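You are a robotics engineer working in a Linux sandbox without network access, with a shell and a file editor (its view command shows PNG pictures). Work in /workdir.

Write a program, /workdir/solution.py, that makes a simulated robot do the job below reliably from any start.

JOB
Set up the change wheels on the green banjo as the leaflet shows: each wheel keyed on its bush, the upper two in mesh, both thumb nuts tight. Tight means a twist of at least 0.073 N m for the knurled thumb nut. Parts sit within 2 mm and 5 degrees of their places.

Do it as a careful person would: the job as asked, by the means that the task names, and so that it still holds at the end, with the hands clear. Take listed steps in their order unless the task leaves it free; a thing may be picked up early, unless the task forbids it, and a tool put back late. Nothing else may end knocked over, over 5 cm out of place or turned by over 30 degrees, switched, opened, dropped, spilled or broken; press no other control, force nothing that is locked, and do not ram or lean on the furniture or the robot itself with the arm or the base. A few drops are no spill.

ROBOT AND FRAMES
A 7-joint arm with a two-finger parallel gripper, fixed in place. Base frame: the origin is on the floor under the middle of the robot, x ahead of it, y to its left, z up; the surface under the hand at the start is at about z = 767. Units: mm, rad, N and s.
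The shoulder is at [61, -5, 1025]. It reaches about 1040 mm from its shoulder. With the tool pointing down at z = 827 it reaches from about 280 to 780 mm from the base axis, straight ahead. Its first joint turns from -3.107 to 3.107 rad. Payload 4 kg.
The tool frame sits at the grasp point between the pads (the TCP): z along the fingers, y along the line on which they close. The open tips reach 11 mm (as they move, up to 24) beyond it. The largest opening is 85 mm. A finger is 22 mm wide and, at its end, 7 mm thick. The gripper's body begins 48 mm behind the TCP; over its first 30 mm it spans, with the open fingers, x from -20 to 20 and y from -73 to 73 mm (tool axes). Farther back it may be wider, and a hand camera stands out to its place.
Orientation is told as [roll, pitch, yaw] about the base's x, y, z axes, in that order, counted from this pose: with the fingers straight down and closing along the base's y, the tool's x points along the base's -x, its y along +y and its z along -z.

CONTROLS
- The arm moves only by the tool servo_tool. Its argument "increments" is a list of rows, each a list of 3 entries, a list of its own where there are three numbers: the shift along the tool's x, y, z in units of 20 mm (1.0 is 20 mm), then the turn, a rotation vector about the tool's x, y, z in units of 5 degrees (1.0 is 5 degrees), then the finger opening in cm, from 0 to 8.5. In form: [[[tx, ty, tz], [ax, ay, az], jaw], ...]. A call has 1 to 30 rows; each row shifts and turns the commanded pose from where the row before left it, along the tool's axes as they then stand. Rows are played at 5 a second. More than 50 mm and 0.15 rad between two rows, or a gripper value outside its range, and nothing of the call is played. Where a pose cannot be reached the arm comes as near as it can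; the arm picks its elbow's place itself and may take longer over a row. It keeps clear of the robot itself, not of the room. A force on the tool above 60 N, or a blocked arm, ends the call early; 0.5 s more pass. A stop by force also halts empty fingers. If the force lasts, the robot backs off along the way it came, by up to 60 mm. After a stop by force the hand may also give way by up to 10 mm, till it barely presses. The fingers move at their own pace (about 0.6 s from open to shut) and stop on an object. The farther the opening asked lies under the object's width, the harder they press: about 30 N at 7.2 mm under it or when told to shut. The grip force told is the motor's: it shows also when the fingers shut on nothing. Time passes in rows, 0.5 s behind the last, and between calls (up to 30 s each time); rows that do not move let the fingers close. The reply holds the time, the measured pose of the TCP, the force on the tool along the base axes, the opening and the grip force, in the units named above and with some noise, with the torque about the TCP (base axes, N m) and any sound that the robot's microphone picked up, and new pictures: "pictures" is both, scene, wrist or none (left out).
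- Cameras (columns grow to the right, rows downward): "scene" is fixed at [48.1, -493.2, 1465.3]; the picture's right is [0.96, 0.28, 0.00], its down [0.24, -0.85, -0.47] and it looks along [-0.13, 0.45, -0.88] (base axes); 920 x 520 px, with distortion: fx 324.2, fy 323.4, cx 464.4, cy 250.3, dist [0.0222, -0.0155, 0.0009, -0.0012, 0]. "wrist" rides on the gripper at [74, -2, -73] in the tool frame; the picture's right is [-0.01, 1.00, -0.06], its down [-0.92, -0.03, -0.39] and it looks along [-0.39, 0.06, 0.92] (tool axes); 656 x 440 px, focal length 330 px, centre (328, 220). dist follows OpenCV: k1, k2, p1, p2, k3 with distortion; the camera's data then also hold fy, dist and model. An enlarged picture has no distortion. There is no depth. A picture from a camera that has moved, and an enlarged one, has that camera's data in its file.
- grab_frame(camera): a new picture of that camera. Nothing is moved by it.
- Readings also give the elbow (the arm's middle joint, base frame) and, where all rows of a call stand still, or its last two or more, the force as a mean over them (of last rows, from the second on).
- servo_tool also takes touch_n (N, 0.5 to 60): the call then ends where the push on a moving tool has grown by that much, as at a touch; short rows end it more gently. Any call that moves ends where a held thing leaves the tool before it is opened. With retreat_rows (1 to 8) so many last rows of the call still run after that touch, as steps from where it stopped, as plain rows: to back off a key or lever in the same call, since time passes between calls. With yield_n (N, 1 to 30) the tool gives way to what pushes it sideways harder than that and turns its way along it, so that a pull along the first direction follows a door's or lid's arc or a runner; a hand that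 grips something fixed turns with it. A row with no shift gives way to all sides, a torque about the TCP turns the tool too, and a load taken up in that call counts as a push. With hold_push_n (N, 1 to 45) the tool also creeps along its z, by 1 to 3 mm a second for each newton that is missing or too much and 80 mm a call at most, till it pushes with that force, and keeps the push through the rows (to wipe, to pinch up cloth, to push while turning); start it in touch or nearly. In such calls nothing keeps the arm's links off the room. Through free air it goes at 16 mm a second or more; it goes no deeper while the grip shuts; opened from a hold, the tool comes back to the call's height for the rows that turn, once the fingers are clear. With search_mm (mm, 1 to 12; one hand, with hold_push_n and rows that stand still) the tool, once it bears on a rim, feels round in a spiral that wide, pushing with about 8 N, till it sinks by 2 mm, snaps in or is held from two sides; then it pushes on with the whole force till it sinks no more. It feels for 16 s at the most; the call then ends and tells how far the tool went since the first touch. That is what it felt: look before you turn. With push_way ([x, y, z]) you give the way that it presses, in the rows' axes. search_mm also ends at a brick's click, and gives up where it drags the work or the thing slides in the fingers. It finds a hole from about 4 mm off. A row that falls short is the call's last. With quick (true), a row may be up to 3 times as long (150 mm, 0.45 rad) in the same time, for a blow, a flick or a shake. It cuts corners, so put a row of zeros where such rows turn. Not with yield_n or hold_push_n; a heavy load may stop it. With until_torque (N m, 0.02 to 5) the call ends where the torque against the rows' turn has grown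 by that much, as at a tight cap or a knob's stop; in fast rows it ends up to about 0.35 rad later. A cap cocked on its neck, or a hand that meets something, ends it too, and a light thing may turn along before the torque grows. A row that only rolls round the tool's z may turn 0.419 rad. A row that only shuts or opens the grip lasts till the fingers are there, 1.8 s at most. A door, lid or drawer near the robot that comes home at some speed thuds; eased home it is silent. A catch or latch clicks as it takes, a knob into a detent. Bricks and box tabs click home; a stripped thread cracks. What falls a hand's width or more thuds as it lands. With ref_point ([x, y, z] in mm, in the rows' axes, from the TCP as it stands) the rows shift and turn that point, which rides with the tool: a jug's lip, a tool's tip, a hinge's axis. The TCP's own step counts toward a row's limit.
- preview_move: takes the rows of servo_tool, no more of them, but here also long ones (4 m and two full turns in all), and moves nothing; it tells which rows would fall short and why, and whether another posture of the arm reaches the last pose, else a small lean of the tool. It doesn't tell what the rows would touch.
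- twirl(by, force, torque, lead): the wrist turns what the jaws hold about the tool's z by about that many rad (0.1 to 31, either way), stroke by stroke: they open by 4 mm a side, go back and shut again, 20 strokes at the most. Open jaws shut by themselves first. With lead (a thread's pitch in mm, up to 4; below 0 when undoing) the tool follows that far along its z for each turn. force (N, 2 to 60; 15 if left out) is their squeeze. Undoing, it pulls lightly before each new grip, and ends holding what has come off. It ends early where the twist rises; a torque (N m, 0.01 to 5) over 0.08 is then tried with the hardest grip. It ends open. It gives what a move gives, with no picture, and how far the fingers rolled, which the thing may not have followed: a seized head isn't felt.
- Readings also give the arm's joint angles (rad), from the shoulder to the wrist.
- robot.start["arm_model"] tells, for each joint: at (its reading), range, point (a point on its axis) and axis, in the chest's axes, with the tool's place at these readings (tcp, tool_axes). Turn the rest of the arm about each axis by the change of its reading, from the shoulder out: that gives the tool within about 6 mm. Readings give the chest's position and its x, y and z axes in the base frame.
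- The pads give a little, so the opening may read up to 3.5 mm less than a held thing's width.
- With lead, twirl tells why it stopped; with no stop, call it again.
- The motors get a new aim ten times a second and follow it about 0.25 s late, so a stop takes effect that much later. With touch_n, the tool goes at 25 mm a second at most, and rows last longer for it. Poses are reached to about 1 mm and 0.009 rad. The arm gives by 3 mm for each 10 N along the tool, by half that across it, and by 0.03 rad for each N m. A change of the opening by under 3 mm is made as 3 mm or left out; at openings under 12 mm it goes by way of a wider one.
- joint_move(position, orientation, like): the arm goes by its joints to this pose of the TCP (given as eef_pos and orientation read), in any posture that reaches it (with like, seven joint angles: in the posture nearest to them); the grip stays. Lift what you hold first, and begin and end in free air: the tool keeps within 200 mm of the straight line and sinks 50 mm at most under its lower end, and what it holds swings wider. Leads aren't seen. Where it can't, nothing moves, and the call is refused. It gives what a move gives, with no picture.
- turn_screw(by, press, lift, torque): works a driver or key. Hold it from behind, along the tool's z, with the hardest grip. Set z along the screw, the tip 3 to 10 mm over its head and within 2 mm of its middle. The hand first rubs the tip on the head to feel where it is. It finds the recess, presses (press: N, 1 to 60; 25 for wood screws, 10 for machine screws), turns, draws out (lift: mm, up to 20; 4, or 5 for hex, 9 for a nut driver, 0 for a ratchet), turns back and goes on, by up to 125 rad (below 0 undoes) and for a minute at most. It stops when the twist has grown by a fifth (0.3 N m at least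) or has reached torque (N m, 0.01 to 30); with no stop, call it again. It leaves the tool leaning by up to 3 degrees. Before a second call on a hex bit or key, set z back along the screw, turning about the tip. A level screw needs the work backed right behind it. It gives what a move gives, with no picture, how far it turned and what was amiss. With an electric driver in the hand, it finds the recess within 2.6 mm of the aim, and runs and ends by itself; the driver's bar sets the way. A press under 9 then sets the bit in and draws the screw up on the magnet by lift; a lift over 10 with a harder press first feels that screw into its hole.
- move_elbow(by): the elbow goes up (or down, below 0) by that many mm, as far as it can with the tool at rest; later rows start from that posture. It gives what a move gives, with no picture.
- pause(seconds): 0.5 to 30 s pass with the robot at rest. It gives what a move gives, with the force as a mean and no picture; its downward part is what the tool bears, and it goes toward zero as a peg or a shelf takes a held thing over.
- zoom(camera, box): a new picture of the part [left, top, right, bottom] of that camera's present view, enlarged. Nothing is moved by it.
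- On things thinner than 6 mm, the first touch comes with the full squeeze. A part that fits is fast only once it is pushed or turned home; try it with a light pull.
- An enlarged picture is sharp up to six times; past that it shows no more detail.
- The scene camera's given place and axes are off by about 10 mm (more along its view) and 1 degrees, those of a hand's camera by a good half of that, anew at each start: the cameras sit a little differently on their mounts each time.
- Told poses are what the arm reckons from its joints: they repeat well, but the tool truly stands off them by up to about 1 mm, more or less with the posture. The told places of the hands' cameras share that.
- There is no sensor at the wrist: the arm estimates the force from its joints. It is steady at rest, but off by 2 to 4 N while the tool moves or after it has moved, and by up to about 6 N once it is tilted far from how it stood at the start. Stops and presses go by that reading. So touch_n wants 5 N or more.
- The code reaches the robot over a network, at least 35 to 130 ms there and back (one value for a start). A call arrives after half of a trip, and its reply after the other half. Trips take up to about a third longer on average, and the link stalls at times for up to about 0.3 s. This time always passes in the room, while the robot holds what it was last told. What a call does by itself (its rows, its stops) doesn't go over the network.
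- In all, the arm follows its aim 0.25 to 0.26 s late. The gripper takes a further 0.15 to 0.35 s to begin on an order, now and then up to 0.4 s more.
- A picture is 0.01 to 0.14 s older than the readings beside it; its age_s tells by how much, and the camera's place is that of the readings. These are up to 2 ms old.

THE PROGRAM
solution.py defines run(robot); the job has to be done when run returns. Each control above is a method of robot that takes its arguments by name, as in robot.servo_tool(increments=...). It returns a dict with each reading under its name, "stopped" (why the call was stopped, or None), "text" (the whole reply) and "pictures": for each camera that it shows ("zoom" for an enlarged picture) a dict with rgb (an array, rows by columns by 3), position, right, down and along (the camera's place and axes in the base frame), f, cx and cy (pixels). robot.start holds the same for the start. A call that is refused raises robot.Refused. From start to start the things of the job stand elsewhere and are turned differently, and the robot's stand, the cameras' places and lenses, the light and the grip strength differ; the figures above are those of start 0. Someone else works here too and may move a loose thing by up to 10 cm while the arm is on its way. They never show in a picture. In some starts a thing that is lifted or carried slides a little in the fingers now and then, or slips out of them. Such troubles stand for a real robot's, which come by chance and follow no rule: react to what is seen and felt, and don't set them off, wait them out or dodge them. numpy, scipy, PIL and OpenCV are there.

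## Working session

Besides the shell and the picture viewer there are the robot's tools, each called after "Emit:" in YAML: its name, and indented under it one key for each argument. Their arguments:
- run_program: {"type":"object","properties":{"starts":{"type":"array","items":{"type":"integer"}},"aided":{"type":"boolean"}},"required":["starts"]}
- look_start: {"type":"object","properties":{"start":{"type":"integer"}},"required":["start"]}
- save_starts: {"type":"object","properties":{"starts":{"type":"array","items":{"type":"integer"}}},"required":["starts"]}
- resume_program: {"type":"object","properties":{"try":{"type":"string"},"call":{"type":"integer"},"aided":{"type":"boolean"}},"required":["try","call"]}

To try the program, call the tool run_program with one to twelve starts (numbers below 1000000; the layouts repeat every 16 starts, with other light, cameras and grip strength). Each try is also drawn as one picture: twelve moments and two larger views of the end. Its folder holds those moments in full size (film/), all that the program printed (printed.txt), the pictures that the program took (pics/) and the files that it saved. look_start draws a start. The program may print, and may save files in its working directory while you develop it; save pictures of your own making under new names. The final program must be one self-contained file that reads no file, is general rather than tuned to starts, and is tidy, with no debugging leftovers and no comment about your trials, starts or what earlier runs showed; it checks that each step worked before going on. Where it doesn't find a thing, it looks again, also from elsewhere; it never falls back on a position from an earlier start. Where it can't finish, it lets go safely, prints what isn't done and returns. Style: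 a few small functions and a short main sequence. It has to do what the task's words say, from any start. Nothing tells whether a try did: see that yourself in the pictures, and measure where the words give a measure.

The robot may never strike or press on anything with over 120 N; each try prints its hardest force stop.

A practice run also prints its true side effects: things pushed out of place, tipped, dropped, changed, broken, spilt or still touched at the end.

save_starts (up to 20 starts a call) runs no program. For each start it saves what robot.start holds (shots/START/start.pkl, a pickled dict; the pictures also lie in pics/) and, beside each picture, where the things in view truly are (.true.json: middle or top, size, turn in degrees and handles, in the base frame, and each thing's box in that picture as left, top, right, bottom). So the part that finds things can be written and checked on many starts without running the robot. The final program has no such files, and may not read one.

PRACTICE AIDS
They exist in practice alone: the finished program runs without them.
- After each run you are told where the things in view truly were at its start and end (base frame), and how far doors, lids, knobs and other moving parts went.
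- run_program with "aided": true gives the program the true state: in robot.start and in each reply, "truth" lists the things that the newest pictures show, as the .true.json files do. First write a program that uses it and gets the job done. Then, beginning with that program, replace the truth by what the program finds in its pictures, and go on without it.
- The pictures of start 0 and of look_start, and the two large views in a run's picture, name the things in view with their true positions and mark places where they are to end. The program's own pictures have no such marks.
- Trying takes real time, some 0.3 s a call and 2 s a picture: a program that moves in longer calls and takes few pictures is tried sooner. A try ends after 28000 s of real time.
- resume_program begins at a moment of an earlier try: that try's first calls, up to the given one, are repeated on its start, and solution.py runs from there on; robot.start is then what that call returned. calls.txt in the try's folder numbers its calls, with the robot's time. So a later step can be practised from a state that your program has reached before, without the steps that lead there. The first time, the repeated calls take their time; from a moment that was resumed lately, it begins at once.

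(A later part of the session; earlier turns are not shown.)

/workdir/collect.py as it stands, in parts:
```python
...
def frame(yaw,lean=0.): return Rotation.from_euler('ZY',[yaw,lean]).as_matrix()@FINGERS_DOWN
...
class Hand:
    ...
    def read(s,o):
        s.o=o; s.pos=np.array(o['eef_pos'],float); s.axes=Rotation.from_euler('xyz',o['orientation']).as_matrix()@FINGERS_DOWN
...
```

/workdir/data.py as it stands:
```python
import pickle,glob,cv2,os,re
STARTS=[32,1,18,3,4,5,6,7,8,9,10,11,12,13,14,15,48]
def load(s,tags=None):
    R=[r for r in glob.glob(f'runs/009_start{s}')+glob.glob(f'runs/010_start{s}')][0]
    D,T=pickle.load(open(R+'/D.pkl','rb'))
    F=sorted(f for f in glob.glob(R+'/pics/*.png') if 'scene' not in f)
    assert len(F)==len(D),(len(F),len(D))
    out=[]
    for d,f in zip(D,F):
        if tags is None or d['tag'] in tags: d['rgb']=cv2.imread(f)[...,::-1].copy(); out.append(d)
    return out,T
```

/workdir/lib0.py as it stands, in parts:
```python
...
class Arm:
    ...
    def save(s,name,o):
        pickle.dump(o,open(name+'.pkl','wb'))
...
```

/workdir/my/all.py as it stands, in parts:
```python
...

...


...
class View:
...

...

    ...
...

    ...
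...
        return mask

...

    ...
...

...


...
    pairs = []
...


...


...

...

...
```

View /workdir/my/a.png

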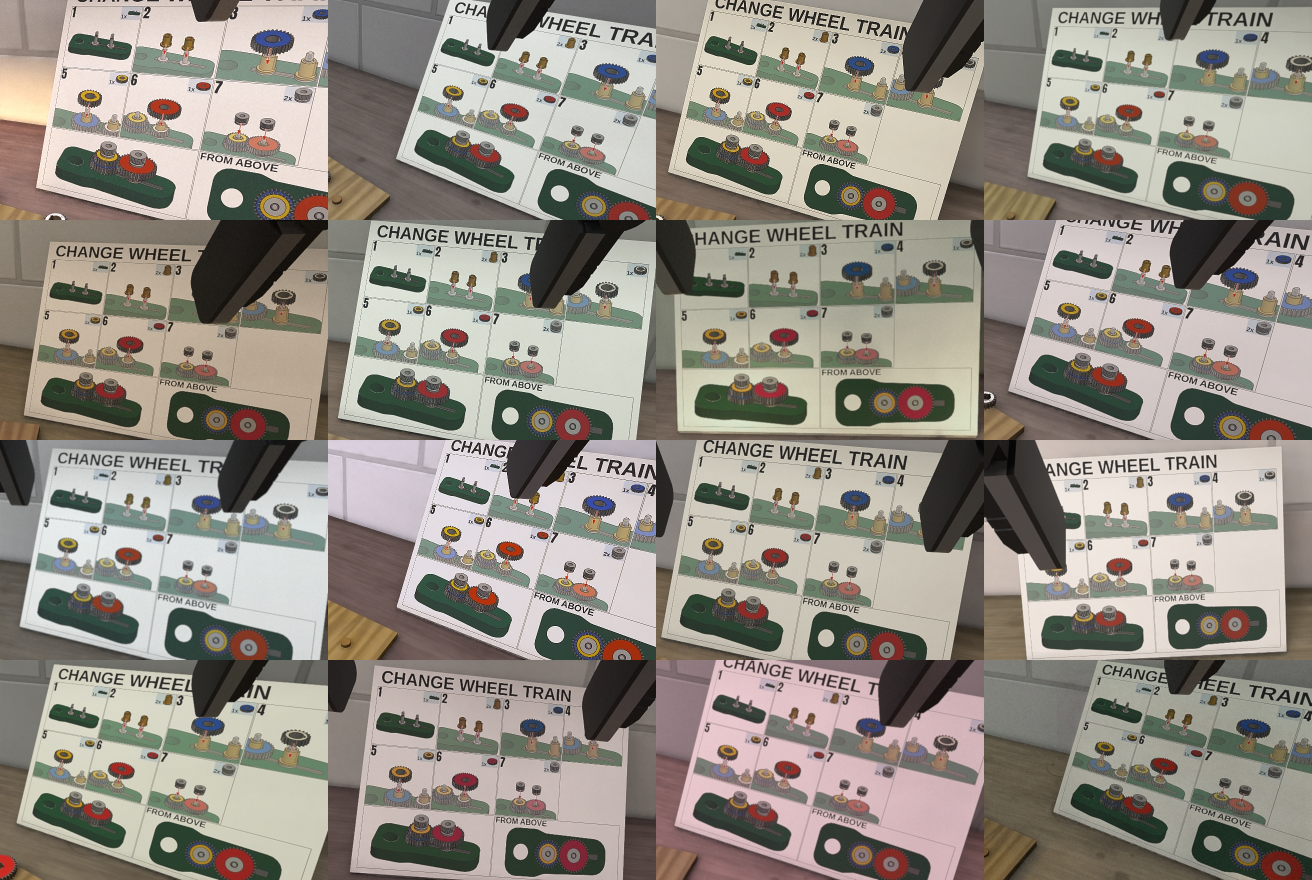

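```bash
cd /workdir; mkdir -p src; cat > src/a_base.py <<'E'
"""Set up the change wheels on the banjo as the leaflet shows.

Lengths are in mm and angles in rad. Poses are 4 x 4 matrices in the base frame. The sizes of
the parts are nominal ones; the kit's true scale is measured on the banjo.
"""
import itertools
from dataclasses import dataclass, replace

import cv2
import numpy as np
from scipy import ndimage
from scipy.optimize import least_squares
from scipy.spatial.transform import Rotation

TAU = 2 * np.pi
UP = np.array([0.0, 0.0, 1.0])
FINGERS_DOWN = np.diag([-1.0, 1.0, -1.0])
SHOULDER = np.array([60.0, 0.0, 1025.0])


class Setback(Exception):
    """A step has not worked."""


# ---------------------------------------------------------------- geometry

def turn(vector):
    return Rotation.from_rotvec(vector).as_matrix()


def turn_vector(axes):
    return Rotation.from_matrix(axes).as_rotvec()


def pose(position, axes=np.eye(3)):
    return np.block([[axes, np.reshape(position, (3, 1))], [np.zeros(3), 1.0]])


def apply(frame, points):
    return np.asarray(points) @ frame[:3, :3].T + frame[:3, 3]


def shifted(frame, shift):
    return pose(frame[:3, 3] + shift, frame[:3, :3])


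def unit(vectors):
    return vectors / (np.linalg.norm(vectors, axis=-1, keepdims=True) + 1e-9)


def heading(angle):
    return np.stack([np.cos(angle), np.sin(angle), np.zeros_like(angle)], axis=-1)


def angle_of(vector):
    return np.arctan2(vector[1], vector[0])


def wrap(angle, period=TAU):
    return (angle + period / 2) % period - period / 2


def bearing(point):
    return angle_of(point - SHOULDER)


def polar(angle, radius, height):
    return SHOULDER * [1, 1, 0] + radius * heading(angle) + height * UP


def grid(xs, ys, zs):
    return np.stack(np.meshgrid(xs, ys, zs), axis=-1).reshape(-1, 3).astype(float)


def tool_axes(yaw, lean=0.0):
    """Fingers down and the camera looking along yaw; a positive lean raises the camera."""
    return Rotation.from_euler("ZY", [yaw, lean]).as_matrix() @ FINGERS_DOWN


def tool_yaw(tool):
    return angle_of(tool[:3, 1]) - TAU / 4


def tip_reach(opening):
    """How far the fingertips stand out beyond the TCP."""
    return np.interp(opening, [0, 20, 35, 50, 65, 75, 85], [24, 24.2, 23.3, 21, 17.6, 14.5, 10.8])


E
cat > src/b_view.py <<'E'
# ---------------------------------------------------------------- pictures

def told_camera(picture):
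    return pose(picture["position"], np.stack([picture[k] for k in ("right", "down", "along")], 1))


class View:
    """A picture of the hand camera, with the tool's pose and opening at that moment."""

    def __init__(self, picture, hand):
        self.rgb, self.f = picture["rgb"], picture["f"]
        self.middle = np.array([picture["cx"], picture["cy"]]) - 0.5
        self.hand, self.tool, self.opening = hand, hand.tool, hand.width
        self.fields = {}
        self.clear = self.finger_mask()

    @property
    def camera(self):
        return self.tool @ self.hand.mount

    @property
    def eye(self):
        return self.camera[:3, 3]

    def pixel(self, points):
        local = (points - self.eye) @ self.camera[:3, :3]
        return self.middle + self.f * local[..., :2] / np.maximum(local[..., 2:], 1.0)

    def ray(self, pixels):
        """Directions in the camera's axes."""
        return np.c_[(pixels - self.middle) / self.f, np.ones(len(pixels))]

    def px_per_mm(self, point):
        return self.f / max((point - self.eye) @ self.camera[:3, 2], 1.0)

    def finger_mask(self):
        """1 where the picture shows the scene, 0 on the fingers and at the border."""
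        mask = np.pad(np.ones(np.subtract(self.rgb.shape[:2], 4), np.float32), 2)
        gap, tip, slack = self.opening / 2, tip_reach(self.opening), self.hand.mount_doubt
        finger = np.vstack([grid([-x - slack, x + slack], [gap - slack, gap + y + slack], [tip - z])
                            for x, y, z in ((11, 8, -slack), (12, 15, 15), (20, 34, 55))])
        for side in (1, -1):
            corners = self.pixel(apply(self.tool, finger * [1, side, 1]))
            cv2.fillConvexPoly(mask, cv2.convexHull(corners.astype(np.int32)), 0)
        return mask

    def sample(self, image, points):
        """The image's values at an M x N array of points."""
        return cv2.remap(image, self.pixel(points).astype(np.float32), None, cv2.INTER_LINEAR)

    def shows(self, points):
        return self.sample(self.clear, np.reshape(points, (1, -1, 3)))[0] > 0.99

    def plan_view(self, image, corner, size, cell):
        """The image as laid onto the level plane through corner, with rows along y."""
        steps = np.stack([[cell, 0, 0], [0, cell, 0], corner - self.eye], 1)
        lens = np.array([[self.f, 0, self.middle[0]], [0, self.f, self.middle[1]], [0, 0, 1]])
        return cv2.warpPerspective(image, lens @ self.camera[:3, :3].T @ steps, size,
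                                   flags=cv2.INTER_LINEAR | cv2.WARP_INVERSE_MAP)

    def edge_field(self, blur):
        """Cosine and sine of twice the edge direction, of length 1 on a clear edge."""
        blur = 2 ** (round(2 * np.log2(max(blur, 0.7))) / 2)
        if blur not in self.fields:
            image = cv2.GaussianBlur(np.sqrt(self.rgb.astype(np.float32) + 10), (0, 0), blur)
            slope = cv2.Scharr(image, -1, 1, 0) + 1j * cv2.Scharr(image, -1, 0, 1)
            power = (abs(slope) ** 2).sum(2)
            floor = 3 * np.median(power) + (4 / blur) ** 2
            around = cv2.GaussianBlur(power, (0, 0), 2 * blur)
            field = (slope ** 2).sum(2) / (0.7 * power + 0.5 * around + floor) * self.clear
            self.fields[blur] = np.dstack([field.real, field.imag]).astype(np.float32)
        return self.fields[blur]


def match_features(views):
    """Pairs of rays to the same detail: the two tool poses and the two directions."""
    sift = cv2.SIFT_create(1000, contrastThreshold=0.015, enable_precise_upscale=True)
    found = [sift.detectAndCompute(view.rgb, view.clear.astype(np.uint8)) for view in views]
    seen = [(view, view.ray(cv2.KeyPoint_convert(spots)), looks)
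            for view, (spots, looks) in zip(views, found) if len(spots) > 2]
    pairs = []
    for (a, rays_a, looks_a), (b, rays_b, looks_b) in itertools.combinations(seen, 2):
        if 30 < np.linalg.norm(a.eye - b.eye) < 260:
            pairs += [(a.tool, b.tool, rays_a[best.queryIdx], rays_b[best.trainIdx])
                      for best, second in cv2.BFMatcher().knnMatch(looks_a, looks_b, k=2)
                      if best.distance < 0.7 * second.distance]
    if len(pairs) < 30:
        raise Setback("the pictures show too little detail")
    return [np.array(column) for column in zip(*pairs)]


def triangulate(pairs, mount):
    """Where each pair of rays meets, and by how much it misses."""
    first, second = pairs[0] @ mount, pairs[1] @ mount
    a = np.einsum("nij,nj->ni", first[:, :3, :3], pairs[2])
    b = np.einsum("nij,nj->ni", second[:, :3, :3], pairs[3])
    across, base = np.cross(a, b), second[:, :3, 3] - first[:, :3, 3]
    depth = (np.cross(base, b) * across).sum(1) / (across ** 2).sum(1)
    return first[:, :3, 3] + a * depth[:, None], (base * unit(across)).sum(1)


def calibrate(hand, views):
    """Correct the camera's place on the hand; return the points that the views share."""
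    def mount(error):
        return hand.told_mount @ pose(error[:3], turn(error[3:] / 500))

    def misses(error):
        return np.r_[triangulate(pairs, mount(error))[1], 0.03 * error]

    pairs, error = match_features(views), np.zeros(6)
    for spread in (4.0, 1.5, 0.5):
        error = least_squares(misses, error, loss="cauchy", f_scale=spread).x
    hand.mount = mount(error)
    hand.mount[2, 3] = hand.told_mount[2, 3]
    points, miss = triangulate(pairs, hand.mount)
    return points[abs(miss) < 1.0]


E
cat > dev.py <<'E'
import glob,types,numpy as np
from data import *
_src=''.join(open(f).read() for f in sorted(glob.glob('src/*.py')))
open('my/all.py','w').write(_src)
exec(compile(_src,'my/all.py','exec'))
np.set_printoptions(precision=2,suppress=True,linewidth=200)
def views_of(s,tags):
    D,T=load(s,['start']+tags); d=D[0]
    h=types.SimpleNamespace(width=85,mount_doubt=6)
    h.told_mount=np.linalg.inv(pose(d['pos'],d['axes']))@told_camera(d); h.mount=h.told_mount.copy()
    if os.path.exists(f'my/mount{s}.npy') and 'spin' not in tags: h.mount=np.load(f'my/mount{s}.npy'); h.mount_doubt=1.5
    V={}
    for d in D[1:]:
        h.tool=told_camera(d)@np.linalg.inv(h.told_mount); v=View(d,h); v.d=d; V.setdefault(d['tag'],[]).append(v)
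    return h,V,T
def sheet(ims,cols,name='my/a.png'):
    ims=list(ims)
    while len(ims)%cols: ims.append(ims[0]*0)
    cv2.imwrite(name,np.vstack([np.hstack(ims[i:i+cols]) for i in range(0,len(ims),cols)])[...,::-1])
def named(T,n): return [t for t in T if n in t['name']]
E
cat > t1.py <<'E'
from dev import *
import time
ims=[]
for s in STARTS:
    h,V,T=views_of(s,['spin','low','survey']); tb=named(T,'banjo')[0]['foot_top_z'][0]; t=time.time()
    out=[]
    for vs in (V['spin'],V['spin']+V['low']+V['survey'],V['spin']+V['low']):
        P=calibrate(h,vs); z=np.sort(P[:,2]); k=np.argmax(np.searchsorted(z,z+15)-np.arange(len(z)))
        out+=[len(P),round(z[k]+7-tb),np.r_[(h.mount-h.told_mount)[:2,3],1000*turn_vector(h.told_mount[:3,:3].T@h.mount[:3,:3])].round(1)]
    print(s,*out,round(time.time()-t,1))
    v=V['survey'][9]; ims.append(cv2.resize((v.rgb*v.clear[...,None]+(1-v.clear[...,None])*(v.rgb*.6+80)).astype('u1'),(328,220)))
sheet(ims[:8],4)
E
python3 t1.py
```

```text
32 859 408 [-81.2  -0.3  63.    6.2  18.8] 528 42 [-5.1 -5.  -1.  -9.5  4. ] 619 42 [-5.6 -5.1  0.4 -9.1  4.5] 2.1
1 1209 422 [ -81.4    4.5 -102.9  159.6   -5.8] 1201 15 [ 2.2 -4.9 -9.3 -4.6 -0.5] 821 14 [ 0.8 -5.1 -6.4 -2.8 -6.8] 2.3
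18 622 412 [ -76.9    6.6    7.3 -125.9   -3. ] 1096 14 [  2.3   3.7  -0.8 -13.6   5.1] 546 9 [  3.1   3.6  -2.4 -13.7   5.8] 1.7
3 772 428 [ -83.    -2.1    2.8 -746.7 -583.4] 1504 8 [ 9.2 -5.2  1.4 -2.4 -2.4] 685 422 [-82.9  -2.  -43.7 -18.8 -88. ] 2.0
4 515 318 [-74.6  -4.2 125.5 -34.4  -0.8] 1238 10 [ -3.9   3.3 -14.9  -2.6   1.9] 454 7 [ -4.5   3.2 -13.9  -2.6   2.8] 2.0
5 664 352 [-77.5  -1.9  -7.9  10.8 -16. ] 1541 10 [ 2.1 -6.5 -3.7  8.5  3.7] 647 11 [ 1.8 -6.8 -3.   9.4  2.8] 1.9
6 542 352 [  -84.3     0.1   117.3   607.9 -1510.1] 1270 25 [-3.1  7.2  3.6 -1.4  4.1] 441 24 [-2.5  7.1  1.7 -0.2 -2.2] 2.1
7 688 427 [ -84.8   -5.7  211.9 -713.8    7.4] 1021 17 [-3.7 -0.4  7.3  4.5 15.8] 740 425 [-84.8  -5.8  -1.9  37.6 -54. ] 1.7
8 793 368 [ -81.3   -6.  -705.   808.6   -5.4] 1568 4 [ 9.  -2.8 -7.1 12.4  5.2] 877 3 [ 8.9 -2.7 -6.9 11.2  7.6] 2.3
9 287 384 [ -78.1   -1.1  186.5 -101.5    0.9] 953 17 [ 2.2 -0.7 -5.7 -1.3  6.3] 339 16 [ 1.5 -0.5 -4.8 -2.9  9.1] 1.5
10 367 320 [-80.1  -4.1 169.1 -77.7  -8.7] 956 8 [ 1.7 -5.4 -3.  -7.1 -6.9] 402 223 [-55.6  -3.9  -2.8 -16.9  10.2] 1.7
11 476 358 [ -75.2   -6.3 -699.6   -3.9    4.8] 1489 8 [-2.3 10.9 -6.1 -7.2  6.1] 506 231 [ -50.2   -6.1  -15.4   75.9 -207.1] 2.0
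12 841 420 [ -84.9   -4.2   21.3 -453.1 -527.8] 1756 14 [ 2.  -6.   3.  -1.3  2.5] 904 417 [-84.9  -4.1 -76.3 -17.1 110.8] 2.2
13 763 331 [ -79.6    6.2 -841.7  -26.2   -2.3] 1612 20 [ -4.5   1.3  -6.3  11.9 -11.7] 727 21 [ -5.4   1.6  -4.1  10.5 -10.2] 2.0
14 421 370 [-77.1   4.9  16.8 -76.    1.4] 1290 21 [-2.6 -1.1  5.  12.4 -3.9] 449 19 [-2.5 -1.2  3.2 12.9 -5.6] 1.9
15 565 336 [-75.9  -3.9 199.1 -50.5  -5. ] 1135 18 [ 4.4 -1.7  2.9 -2.4  6.8] 553 18 [ 3.6 -1.8  4.6 -3.2 10.5] 2.3
48 639 341 [ -76.3   -5.6 -178.9    4.5   -7.3] 1699 14 [ 1.  -0.1  1.8  1.4 -3.7] 797 14 [ 1.   0.1  1.4  0.2 -0.8] 1.9
```

View /workdir/my/a.png

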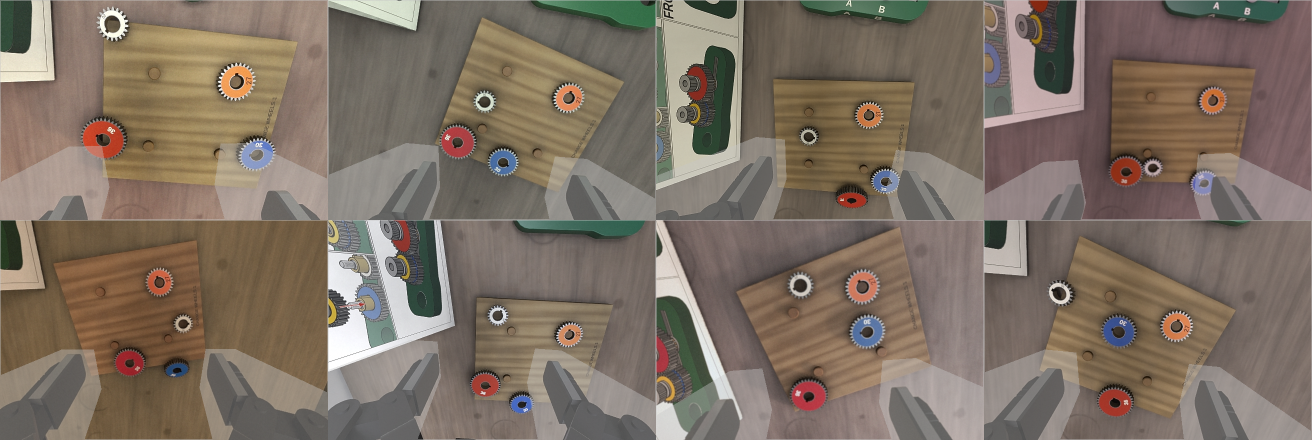

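```bash
cd /workdir; python3 - <<'E'
s=open('src/b_view.py').read()
s=s.replace('''    """Where each pair of rays meets, and by how much it misses."""''','''    """Where each pair of rays meets, and by how many mrad it misses."""''')
s=s.replace('''    return first[:, :3, 3] + a * depth[:, None], (base * unit(across)).sum(1)
''','''    miss = 1000 * (base * unit(across)).sum(1) / depth
    return first[:, :3, 3] + a * depth[:, None], np.where((depth > 80) & (depth < 900), miss, 999)
''')
s=s.replace("0.03 * error]","0.3 * error]").replace("(4.0, 1.5, 0.5)","(20.0, 6.0, 2.0)").replace("points[abs(miss) < 1.0]","points[abs(miss) < 4]")
open('src/b_view.py','w').write(s)
E
sed -i "s/for vs in (V\['spin'\],.*/for vs in (V['spin'],V['spin']+V['low'],V['spin']+V['low']+V['survey']):/; s/    print(s,\*out/    np.save(f'my\/mount{s}.npy',h.mount); print(s,*out/" t1.py; python3 t1.py
cat > src/c_shapes.py <<'E'
# ---------------------------------------------------------------- models of the parts

@dataclass(frozen=True, eq=False)
class Shape:
    """A part about its own z axis, with z = 0 on its lower face and x through its key."""
    name: str
    drums: tuple        # the solid, as cylinders: radius, foot, top
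    bore: float
    edges: np.ndarray   # N x 6: points on its sharp edges, and the edges' directions
    marks: np.ndarray   # the same for those edges that tell how it is turned
    teeth: int = 0

    @property
    def radius(self):
        return max(drum[0] for drum in self.drums)

    @property
    def height(self):
        return self.drums[-1][2]


def circle(radius, z, x=0.0):
    angles = np.linspace(0, TAU, int(16 + 3 * radius), endpoint=False)
    return np.c_[radius * heading(angles) + [x, 0, z], heading(angles + TAU / 4)]


def lines(corners, count=4):
    shares = (np.arange(count)[:, None] + 1) / (count + 1)
    return np.vstack([np.c_[a + shares * (b - a), np.tile(unit(b - a), (count, 1))]
                      for a, b in itertools.pairwise(np.array(corners, float))])


def wheel_shape(teeth):
    pitch = 0.75 * teeth
    tooth = np.array([[pitch - 0.2, -1.05, 10], [pitch + 2.2, 0, 10], [pitch - 0.2, 1.05, 10]])
    flanks = [lines(tooth @ turn(UP * k * TAU / teeth), 1) for k in range(teeth)]
    keyway = lines([[8.3, -1.9, 10], [10.5, -1.9, 10], [10.5, 1.9, 10], [8.3, 1.9, 10]], 8)
    paint = [circle(pitch - 2.175, 10), circle(8.75, 10)]
    return Shape(f"{teeth} tooth wheel", ((pitch + 1.5, 0, 10),), 8.2,
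                 np.vstack(paint), np.vstack(flanks + [keyway]), teeth)


BUSH = Shape(
    "bush", ((11, 0, 2.5), (7.9, 2.5, 23.5)), 5.2,
    np.vstack([circle(5.2, 23.1), circle(7.9, 23.1), circle(11, 2.4), circle(11, 0.2),
               circle(5.2, 0.4)]),
    np.vstack([lines([[8, -1.45, 22], [9.6, -1.45, 22], [9.6, 1.45, 22], [8, 1.45, 22]]),
               lines([[9.6, -1.45, 3], [9.6, -1.45, 22]], 8),
               lines([[9.6, 1.45, 3], [9.6, 1.45, 22]], 8)]))
NUT = Shape(
    "thumb nut", ((11, 0, 3), (8, 3, 6), (11.9, 6, 16)), 4.2,
    np.vstack([circle(11.75, 16), circle(4.25, 15.7), circle(11.9, 6.1), circle(11, 2.8),
               circle(11, 0.3), circle(5.2, 0), circle(4.25, 1)]),
    np.zeros((0, 6)))
STUD = Shape(
    "stud", ((11, -3, 0), (5, 0, 24), (3.9, 24, 36)), 0.0,
    np.vstack([circle(10.9, -0.1), circle(3.1, 36)]), np.zeros((0, 6)))
WHEELS = {teeth: wheel_shape(teeth) for teeth in (20, 24, 27, 30, 33, 36)}
STUD_SPACING = 45.0
BANJO = Shape(
    "banjo", STUD.drums, 0.0,
    np.vstack([STUD.edges, STUD.edges + [STUD_SPACING, 0, 0, 0, 0, 0]]),
    np.vstack([circle(14, -3, -50), lines([[12, -4, -3], [33, -4, -3]], 10),
               lines([[12, 4, -3], [33, 4, -3]], 10)]))
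COLLAR_HEIGHT = 20.0
BOARD_HEIGHT = 12.0


@dataclass(frozen=True, eq=False)
class Part:
    """A shape at a pose; score is about the share of its outline that the pictures bear out."""
    shape: Shape
    scale: float
    frame: np.ndarray
    score: float = 0.0

    @property
    def foot(self):
        return self.frame[:3, 3]

    @property
    def axis(self):
        return self.frame[:3, 2]

    @property
    def centre(self):
        return self.on_axis(self.shape.height / 2)

    @property
    def key(self):
        return angle_of(self.frame[:3, 0])

    @property
    def tilt(self):
        return np.arccos(np.clip(self.axis[2], -1, 1))

    @property
    def lowest(self):
        return min(self.on_axis(z)[2] - self.scale * radius * np.sin(self.tilt)
                   for radius, *ends in self.shape.drums for z in ends)

    def on_axis(self, z):
        return self.foot + self.scale * z * self.axis

    def moved(self, shift=(0, 0, 0), rotation=(0, 0, 0), about=None):
        about, rotation = self.centre if about is None else about, turn(rotation)
        return replace(self, frame=pose(about + shift - rotation @ about, rotation) @ self.frame)

    def place(self, points):
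        return apply(self.frame, self.scale * points)


def outline(part, view, marks=True):
    """The part's edges and contours that the view can see, in the part's own frame."""
    shape = part.shape
    eye = apply(np.linalg.inv(part.frame), view.eye) / part.scale
    edges = [shape.edges] + [shape.marks] * marks
    for radius, foot, top in shape.drums:
        if not shape.teeth and np.hypot(*eye[:2]) > 2 * radius:
            for side in (1, -1):
                at = radius * heading(angle_of(eye) + side * np.arccos(radius / np.hypot(*eye[:2])))
                count = int((top - foot) * np.hypot(*unit(eye)[:2])) + 1
                edges.append(lines([at + foot * UP, at + top * UP], count))
    edges = np.vstack(edges)
    sight = edges[:, :3] + np.arange(1.2, 30, 0.8)[:, None, None] * unit(eye - edges[:, :3])
    out, z = np.hypot(sight[..., 0], sight[..., 1]), sight[..., 2]
    hidden = [(out > shape.bore + 0.3) & (out < radius - 0.1) & (z > foot) & (z < top)
              for radius, foot, top in shape.drums]
    return edges[~np.any(hidden, axis=(0, 1))]


def project(part, view, edges):
    """Pixels of the edge points, and the edges' normals in the picture."""
    pixels = view.pixel(part.place(edges[:, :3]))
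    along = unit(view.pixel(part.place(edges[:, :3] + 0.1 * edges[:, 3:])) - pixels)
    return pixels, along[:, ::-1] * [1, -1]


def agreement(part, views, shifts, slack, marks=True):
    """For each shift of the part: how well edges in the views follow its outline."""
    total, count, wanted = np.zeros(len(shifts)), np.zeros(len(shifts)), 1
    for view in views:
        edges = outline(part, view, marks)
        normal = project(part, view, edges)[1] @ [1, 1j]
        pixels = view.pixel(part.place(edges[:, :3]) + shifts[:, None]).astype(np.float32)
        field = view.edge_field(slack * view.px_per_mm(part.centre))
        found = cv2.remap(field, pixels, None, cv2.INTER_LINEAR)
        total += found[..., 0] @ (normal ** 2).real + found[..., 1] @ (normal ** 2).imag
        count += cv2.remap(view.clear, pixels, None, cv2.INTER_NEAREST).sum(1)
        wanted += len(edges)
    return total / np.maximum(count, 0.6 * wanted)


def best_of(parts):
    return max(parts, key=lambda part: part.score)


def search(guesses, views, slack, shifts=np.zeros((1, 3)), marks=True):
    """The guess and shift that suit the views best."""
    def best_shift(part):
        scores = agreement(part, views, shifts, slack, marks)
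        return replace(part.moved(shifts[scores.argmax()]), score=scores.max())
    return best_of(map(best_shift, guesses))


def nearest_edges(part, view, reach, marks):
    """For each outline point in sight, the clearest edge within reach along its normal."""
    edges = outline(part, view, marks)
    pixels, normals = project(part, view, edges)
    reach = max(reach * view.px_per_mm(part.centre), 2.0)
    steps = np.arange(-reach - 3, reach + 3, 0.2)
    probes = (pixels[:, None] + steps[:, None] * normals[:, None]).astype(np.float32)
    image = cv2.GaussianBlur(view.rgb.astype(np.float32), (0, 0), 1.0)
    profiles = cv2.remap(image, probes, None, cv2.INTER_LINEAR, borderMode=cv2.BORDER_REPLICATE)
    slopes = np.linalg.norm(ndimage.gaussian_filter1d(profiles, 3, axis=1, order=1), axis=2)
    peaks = slopes * (slopes == ndimage.maximum_filter1d(slopes, 3, axis=1))
    peaks *= np.exp(-(steps / reach) ** 2)
    weights = np.minimum(peaks.max(1), 1) * view.shows(part.place(edges[:, :3]))
    found = pixels + steps[peaks.argmax(1), None] * normals
    return edges[:, :3], found, normals * weights[:, None] / view.px_per_mm(part.centre)


def refine(part, views, tilts=False, scales=False, marks=True, reaches=(1.2, 0.7, 0.4, 0.25)):
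    """Fit the part's pose, and if asked its tilt and scale, to the edges near its outline."""
    free = np.array([1, 1, 1, tilts, tilts, marks, scales])

    def varied(change):
        change = change * free
        rotation = np.r_[change[3:5], 0] + change[5] * part.axis
        if tilts:
            rotation = part.frame[:3, :3] @ change[3:6]
        return replace(part.moved(change[:3], rotation / 20), scale=part.scale + change[6] / 100)

    def misses(change):
        trial = varied(change)
        return np.concatenate([0.05 * change] + [
            ((view.pixel(trial.place(points)) - found) * normals).sum(1)
            for view, (points, found, normals) in zip(views, seen)])

    for reach in reaches:
        seen = [nearest_edges(part, view, reach, marks) for view in views]
        part = varied(least_squares(misses, np.zeros(7), loss="cauchy", f_scale=reach / 4).x)
    return search([part], views, 0.15, marks=marks)


def turned_copies(part, count):
    return [part.moved(rotation=part.axis * k * TAU / count) for k in range(count)]


def square(reach, step, heights=(0,)):
    side = np.arange(-reach, reach + step / 2, step)
    return grid(side, side, heights)


E
cat >> dev.py <<'E'
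def draw(part,v,size=None,marks=True,im=None):
    im=v.rgb.copy() if im is None else im
    e=outline(part,v,marks); p,n=project(part,v,e)
    for a in p: cv2.circle(im,(int(a[0]*16),int(a[1]*16)),28,(255,0,255),-1,cv2.LINE_AA,4)
    return im if size is None else cv2.resize(im,size,interpolation=cv2.INTER_AREA)
E
cat > t2.py <<'E'
from dev import *
ims=[]
for s in (32,3):
    h,V,T=views_of(s,['studs']); B=named(T,'banjo')[0]; tb=B['foot_top_z'][0]; sc=B['size'][0]/176; y=np.radians(B['yaw'])
    g=Part(BANJO,sc,pose(np.r_[B['centre'][:2],tb+20*sc]-5*heading(y),turn(UP*y)))
    p=search([g],V['studs'],.6,square(3,1,np.arange(-15,16,1.5)),marks=False); p=refine(p,V['studs'],scales=True)
    print(s,p.score,p.scale/sc,p.foot-g.foot)
    ims+=[draw(p,v) for v in V['studs'][:2]]
sheet(ims,2)
E
python3 t2.py
```

```text
32 492 -36 [10.6 -6.  -0.  -7.7 -2.2] 685 42 [-5.3 -5.2 -0.2 -9.   4.6] 1099 41 [-5.5 -5.2  0.3 -9.   4.3] 2.0
1 799 -53 [14.6 -5.7 -5.5 -7.8  7.6] 1042 13 [ 1.2 -5.  -6.  -3.7 -4.1] 2332 14 [ 2.3 -5.  -8.5 -4.8 -0.6] 2.2
18 447 -36 [ 12.3   1.5  -4.9  -6.9 -12.2] 577 9 [  4.1   3.4  -4.5 -12.9   2.8] 1537 13 [  2.4   3.7  -1.  -13.6   5.2] 1.6
3 524 -5 [12.  -4.   1.4 -7.2  9.9] 693 8 [ 9.3 -5.2  2.1 -2.1 -3.1] 2149 8 [ 9.  -5.2  2.2 -2.4 -2.4] 1.9
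4 282 -30 [  4.2   4.6 -14.7  -3.6   1.1] 464 5 [ -3.4   3.  -15.2   1.3  -8.9] 1510 10 [ -3.8   3.3 -15.1  -2.5   1.8] 2.0
5 426 32 [-2.7 -6.4 -4.1  8.7  4.3] 721 11 [ 2.  -6.7 -3.5  9.2  2.4] 2047 10 [ 2.2 -6.6 -3.9  8.6  3.5] 2.0
6 342 -30 [11.3  8.7  0.4 -3.4  8.3] 501 23 [-1.8  7.7  0.5 -4.5 11. ] 1689 25 [-2.9  7.3  2.7 -1.8  3.9] 2.1
7 441 4 [-1.5 -0.5  7.   7.1  8.7] 573 15 [-3.5 -0.8  6.7  8.4  5.6] 1460 17 [-3.6 -0.4  7.2  4.5 15.7] 1.8
8 482 -188 [56.7 -4.2 -7.5 21.5 -8.1] 878 3 [ 9.  -2.7 -7.1 11.2  7.3] 2255 4 [ 9.1 -2.8 -7.2 12.3  5.2] 2.3
9 211 20 [-0.5 -1.4 -5.7  2.   0.8] 355 14 [ 2.  -0.4 -4.9 -3.8 11.6] 1265 16 [ 2.2 -0.7 -5.4 -1.6  6.4] 1.6
10 242 16 [-0.4 -5.1 -3.  -9.  -1.6] 384 7 [ 2.2 -5.3 -2.8 -8.6 -1.4] 1208 8 [ 1.7 -5.5 -2.8 -6.6 -6.8] 1.7
11 271 -3 [  1.1  11.  -13.5  -4.1  -6.4] 492 2 [ -0.6  11.  -11.9  -4.7  -6. ] 1810 8 [-2.  11.1 -7.6 -7.5  5.8] 1.8
12 576 -30 [ 9.6 -7.   2.9  2.  -4. ] 799 12 [ 2.2 -6.1  3.  -1.   2.8] 2340 13 [ 2.1 -6.1  2.9 -1.   2.5] 2.0
13 537 -5 [  2.1   1.6  -6.9   9.3 -10.7] 773 19 [ -5.    1.5  -4.6  10.7 -10.4] 2145 19 [ -4.3   1.4  -6.9  11.3 -12. ] 1.9
14 277 -1 [1.5 0.2 3.7 6.  8.1] 480 18 [-2.4 -1.4  2.9 14.  -9.8] 1630 20 [-2.6 -1.1  4.6 12.4 -4. ] 1.9
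15 237 -20 [13.2 -1.5  1.4 -1.4  1.9] 614 15 [ 4.5 -2.   2.6 -2.7 11.7] 1446 18 [ 4.8 -1.9  1.8 -1.9  7.1] 2.7
48 421 -1 [ 4.9 -0.2  1.   2.9 -7. ] 830 14 [ 1.2  0.1  1.   0.2 -1. ] 2132 14 [ 1.1  0.   1.5  1.1 -3.8] 1.8
32 0.02867794427144472 1.0018057091371066 [-0.23 -2.03 -9.49]
3 0.08381905462713705 0.9806434608817917 [2.65 0.96 6.85]
```

View /workdir/my/a.png

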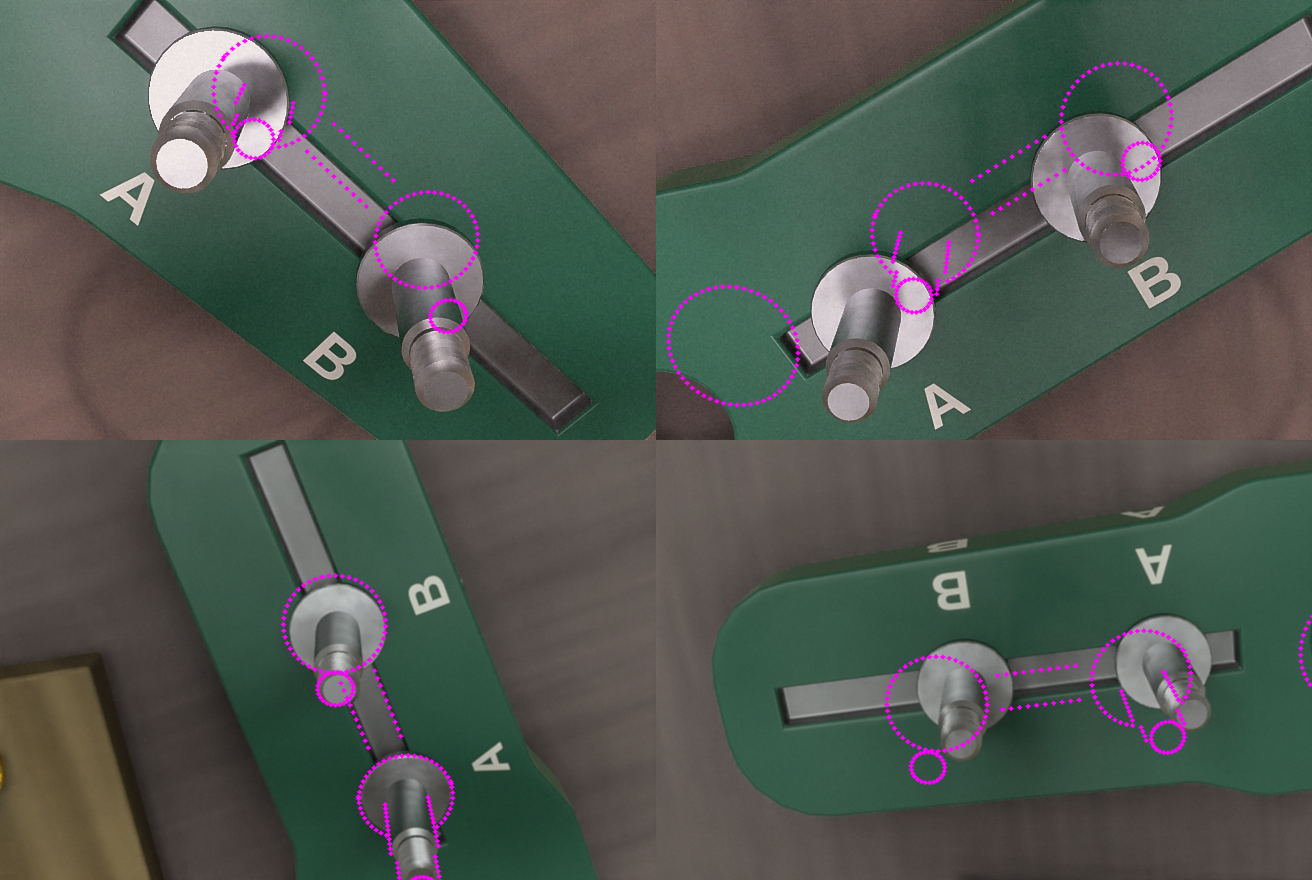

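```bash
cd /workdir; python3 - <<'E'
s=open('src/b_view.py').read()
s=s.replace('''        self.clear = self.finger_mask()
''','')
s=s.replace('''    def finger_mask(self):''','''    @cached_property
    def clear(self):''')
s=s.replace('''        gap, tip, slack = self.opening / 2, tip_reach(self.opening), self.hand.mount_doubt
        finger = np.vstack([grid([-x - slack, x + slack], [gap - slack, gap + y + slack], [tip - z])
                            for x, y, z in ((11, 8, -slack), (12, 15, 15), (20, 34, 55))])
''','''        gap, tip = self.opening / 2, tip_reach(self.opening)
        finger = np.vstack([grid([-x, x], [gap - 1, gap + y], [tip - z])
                            for x, y, z in ((12, 9, -1), (13, 16, 15), (21, 35, 55))])
''')
s=s.replace("view.clear.astype(np.uint8))","None)")
s=s.replace('''    if len(pairs) < 30:''','''    pairs = [pair for pair in pairs if np.linalg.norm(pair[2] - pair[3]) > 0.02]
    if len(pairs) < 30:''')
s=s.replace("    hand.mount[2, 3] = hand.told_mount[2, 3]\n","").replace("0.3 * error]","0.15 * error]")
open('src/b_view.py','w').write(s)
s=open('src/a_base.py').read()
s=s.replace("import dataclass, replace\n","import dataclass, replace\nfrom functools import cached_property\n")
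open('src/a_base.py','w').write(s)
E
cat > t2.py <<'E'
from dev import *
ims=[]
for s in STARTS:
    h,V,T=views_of(s,['spin','low','survey','studs','leaf']); B=named(T,'banjo')[0]; tb=B['foot_top_z'][0]; sc=B['size'][0]/176; y=np.radians(B['yaw'])
    calibrate(h,V['spin']+V['low']+V['survey']+V['leaf'])
    g=Part(BANJO,sc,pose(np.r_[B['centre'][:2],tb+20*sc]-5*heading(y),turn(UP*y)))
    p=search([g],V['studs'],.6,square(4,1,np.arange(-15,16,1.5)),marks=False); p=refine(p,V['studs'],scales=True)
    a,b=[refine(Part(STUD,p.scale,shifted(p.frame,p.frame[:3,0]*k*p.scale)),V['studs'],marks=False) for k in (0,45)]
    print(s,'%.2f %.4f %.4f'%(p.score,p.scale,p.scale/sc),(p.foot-g.foot)@g.frame[:3,:3],(b.foot-a.foot)@p.frame[:3,:3]/p.scale,(h.mount-h.told_mount)[:3,3])
    np.save(f'my/mount{s}.npy',h.mount)
    if s in (32,3):
        ims+=[draw(p,v) for v in V['studs'][1:2]]
        v=V['low'][1]; P=grid(np.arange(-328,328)/3.3,np.arange(-220,220)/3.3,[-3]).reshape(440,656,3)
        im=v.sample(v.rgb,p.place(P))
        for k in range(-90,100,10): cv2.line(im,(int(328+3.3*k),215 if k%50 else 205),(int(328+3.3*k),220),(255,0,0))
        ims.append(im)
sheet(ims,2)
E
python3 t2.py
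```

```text
32 0.05 1.0288 0.9949 [-2.99 -2.06 13.49] [44.81 -0.04  0.84] [-5.43 -5.17 26.62]
1 0.10 0.9494 0.9829 [-5.13 -2.88  7.78] [44.12  0.04  0.43] [ 2.45 -4.95 -0.37]
18 0.14 0.9485 0.9937 [-6.06 -0.05 -3.91] [44.91 -0.22  5.05] [ 2.33  3.66 -0.61]
3 0.08 0.9189 0.9802 [-3.94 -0.58 10.44] [45.05 -0.08  1.18] [ 9.04 -5.19 -6.22]
4 0.14 0.9180 0.9852 [-5.87  0.39 -4.54] [44.86 -0.52  9.22] [-3.87  3.32 -4.69]
5 0.10 1.0592 1.0023 [-2.8  -0.03  0.49] [45.04 -0.08  0.56] [ 2.15 -6.54 -5.54]
6 0.12 0.9709 1.0111 [-6.04 -1.26 -9.28] [45.79  0.06  1.77] [-2.97  7.26 11.58]
7 0.08 1.0434 0.9926 [-5.74 -0.8  10.42] [44.52 -0.25  0.53] [-3.56 -0.35  2.01]
8 0.11 0.9345 0.9791 [-3.68 -1.58 12.45] [45.22  0.13  1.32] [  8.92  -2.83 -11.11]
9 0.08 0.9510 0.9731 [-3.56 -0.07 11.56] [45.23 -0.48  2.69] [ 2.22 -0.64  1.99]
10 0.10 1.0127 0.9740 [-4.58 -1.99 12.88] [44.32  0.11  0.39] [ 1.7  -5.52 -7.5 ]
11 0.11 0.9329 0.9716 [-3.77  1.76 11.96] [44.94 -0.02  1.6 ] [-1.49 11.25 -6.53]
12 0.12 0.9333 0.9719 [-2.45 -1.54 13.19] [44.7  -0.2   1.18] [ 2.03 -6.09 -1.03]
13 0.12 0.8999 0.9717 [-3.77 -3.25  7.51] [44.57  0.1  -0.41] [-4.29  1.43  5.64]
14 0.11 0.8943 0.9657 [-3.07 -1.1  14.44] [44.69  0.16  1.57] [-2.55 -1.14  7.04]
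15 0.13 0.9267 0.9826 [-3.97  0.71  3.54] [44.86 -0.12 -0.23] [ 5.13 -1.8   4.69]
48 0.07 1.0207 0.9870 [-4.24 -2.18 13.51] [44.93 -0.06  1.3 ] [ 1.06  0.04 -1.28]
```

View /workdir/my/a.png

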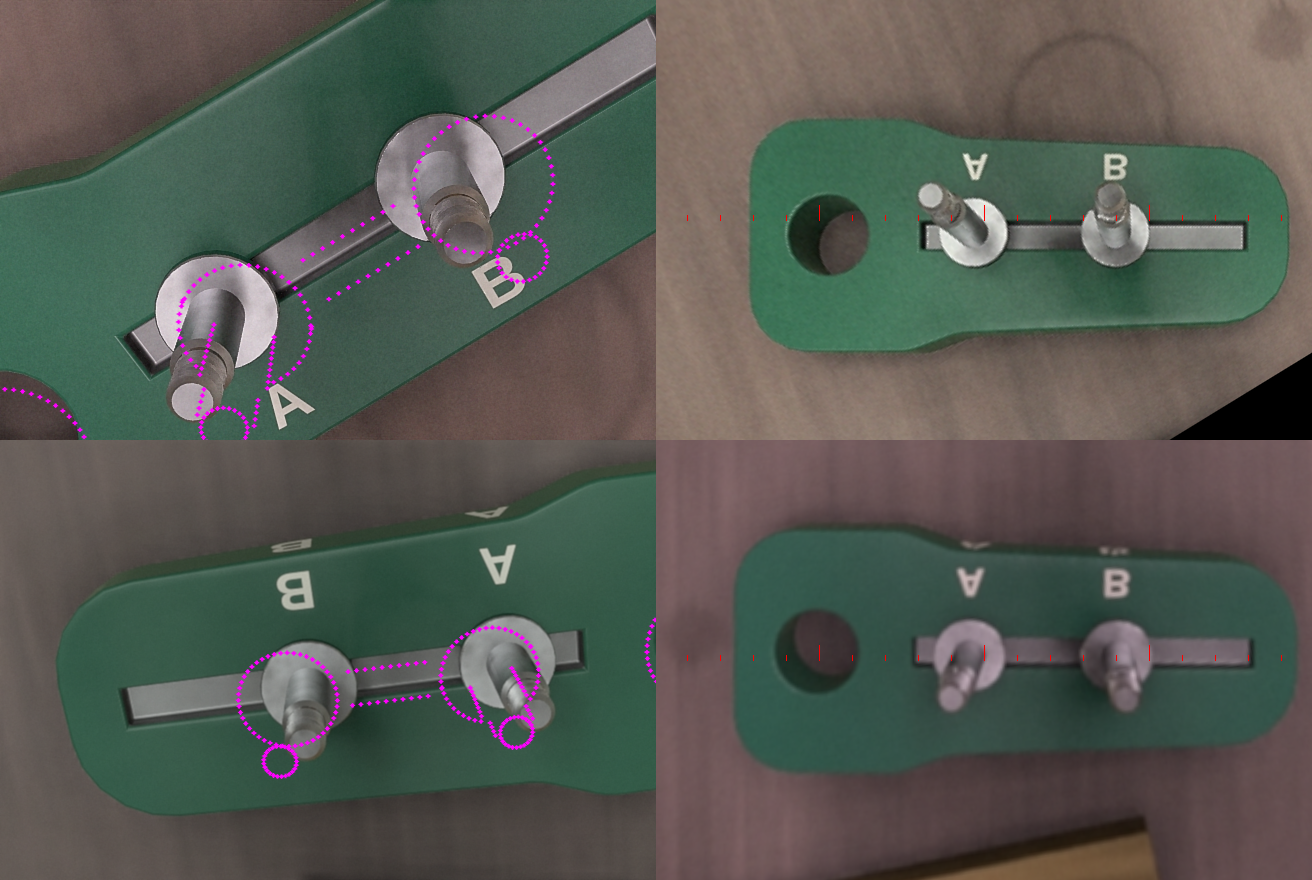

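```bash
cd /workdir; sed -i 's/-5\*heading(y)/-12*heading(y)/; s/square(4,1,np.arange(-15,16,1.5))/square(7,1,np.arange(-6,7,1.5))/' t2.py; python3 t2.py
```

```text
32 0.62 1.0399 1.0056 [-2.4  -1.01 -0.25] [45.14  0.02 -0.11] [-5.43 -5.17 26.62]
1 0.55 0.9661 1.0002 [-0.72 -0.53 -0.21] [45.31 -0.02  0.34] [ 2.45 -4.95 -0.37]
18 0.64 0.9546 1.0001 [-1.68 -0.45  1.16] [45.31  0.04 -0.05] [ 2.33  3.66 -0.61]
3 0.68 0.9396 1.0022 [-1.94  0.38  0.36] [45.24  0.02 -0.09] [ 9.04 -5.19 -6.22]
4 0.67 0.9343 1.0027 [-1.19 -0.15  0.45] [45.32  0.   -0.  ] [-3.87  3.32 -4.69]
5 0.59 1.0583 1.0014 [-2.26  0.13  0.46] [45.39  0.09  0.19] [ 2.15 -6.54 -5.54]
6 0.62 0.9590 0.9987 [-1.18  0.66 -0.42] [45.19  0.06  0.25] [-2.97  7.26 11.58]
7 0.66 1.0534 1.0021 [-3.08  0.3   0.81] [45.33  0.01 -0.12] [-3.56 -0.35  2.01]
8 0.67 0.9590 1.0046 [-2.01 -0.27  0.15] [45.26 -0.    0.09] [  8.92  -2.83 -11.11]
9 0.60 0.9777 1.0004 [-1.96  0.44  0.3 ] [45.26 -0.05  0.29] [ 2.22 -0.64  1.99]
10 0.62 1.0418 1.0020 [-2.32  0.36  0.1 ] [45.26 -0.02  0.09] [ 1.7  -5.52 -7.5 ]
11 0.66 0.9696 1.0098 [-1.75 -0.12 -1.05] [45.27  0.02  0.48] [-1.49 11.25 -6.53]
12 0.68 0.9640 1.0039 [-1.08 -0.08  0.65] [45.28 -0.07  0.06] [ 2.03 -6.09 -1.03]
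13 0.66 0.9349 1.0095 [-0.39 -1.13 -1.03] [45.27 -0.    0.07] [-4.29  1.43  5.64]
14 0.74 0.9301 1.0043 [-0.55 -0.38  0.73] [45.26 -0.    0.18] [-2.55 -1.14  7.04]
15 0.34 0.9520 1.0094 [-1.16  1.9  -4.05] [44.62  0.12  2.65] [ 5.13 -1.8   4.69]
48 0.64 1.0385 1.0043 [-2.64 -0.68 -0.18] [45.18  0.05  0.39] [ 1.06  0.04 -1.28]
```

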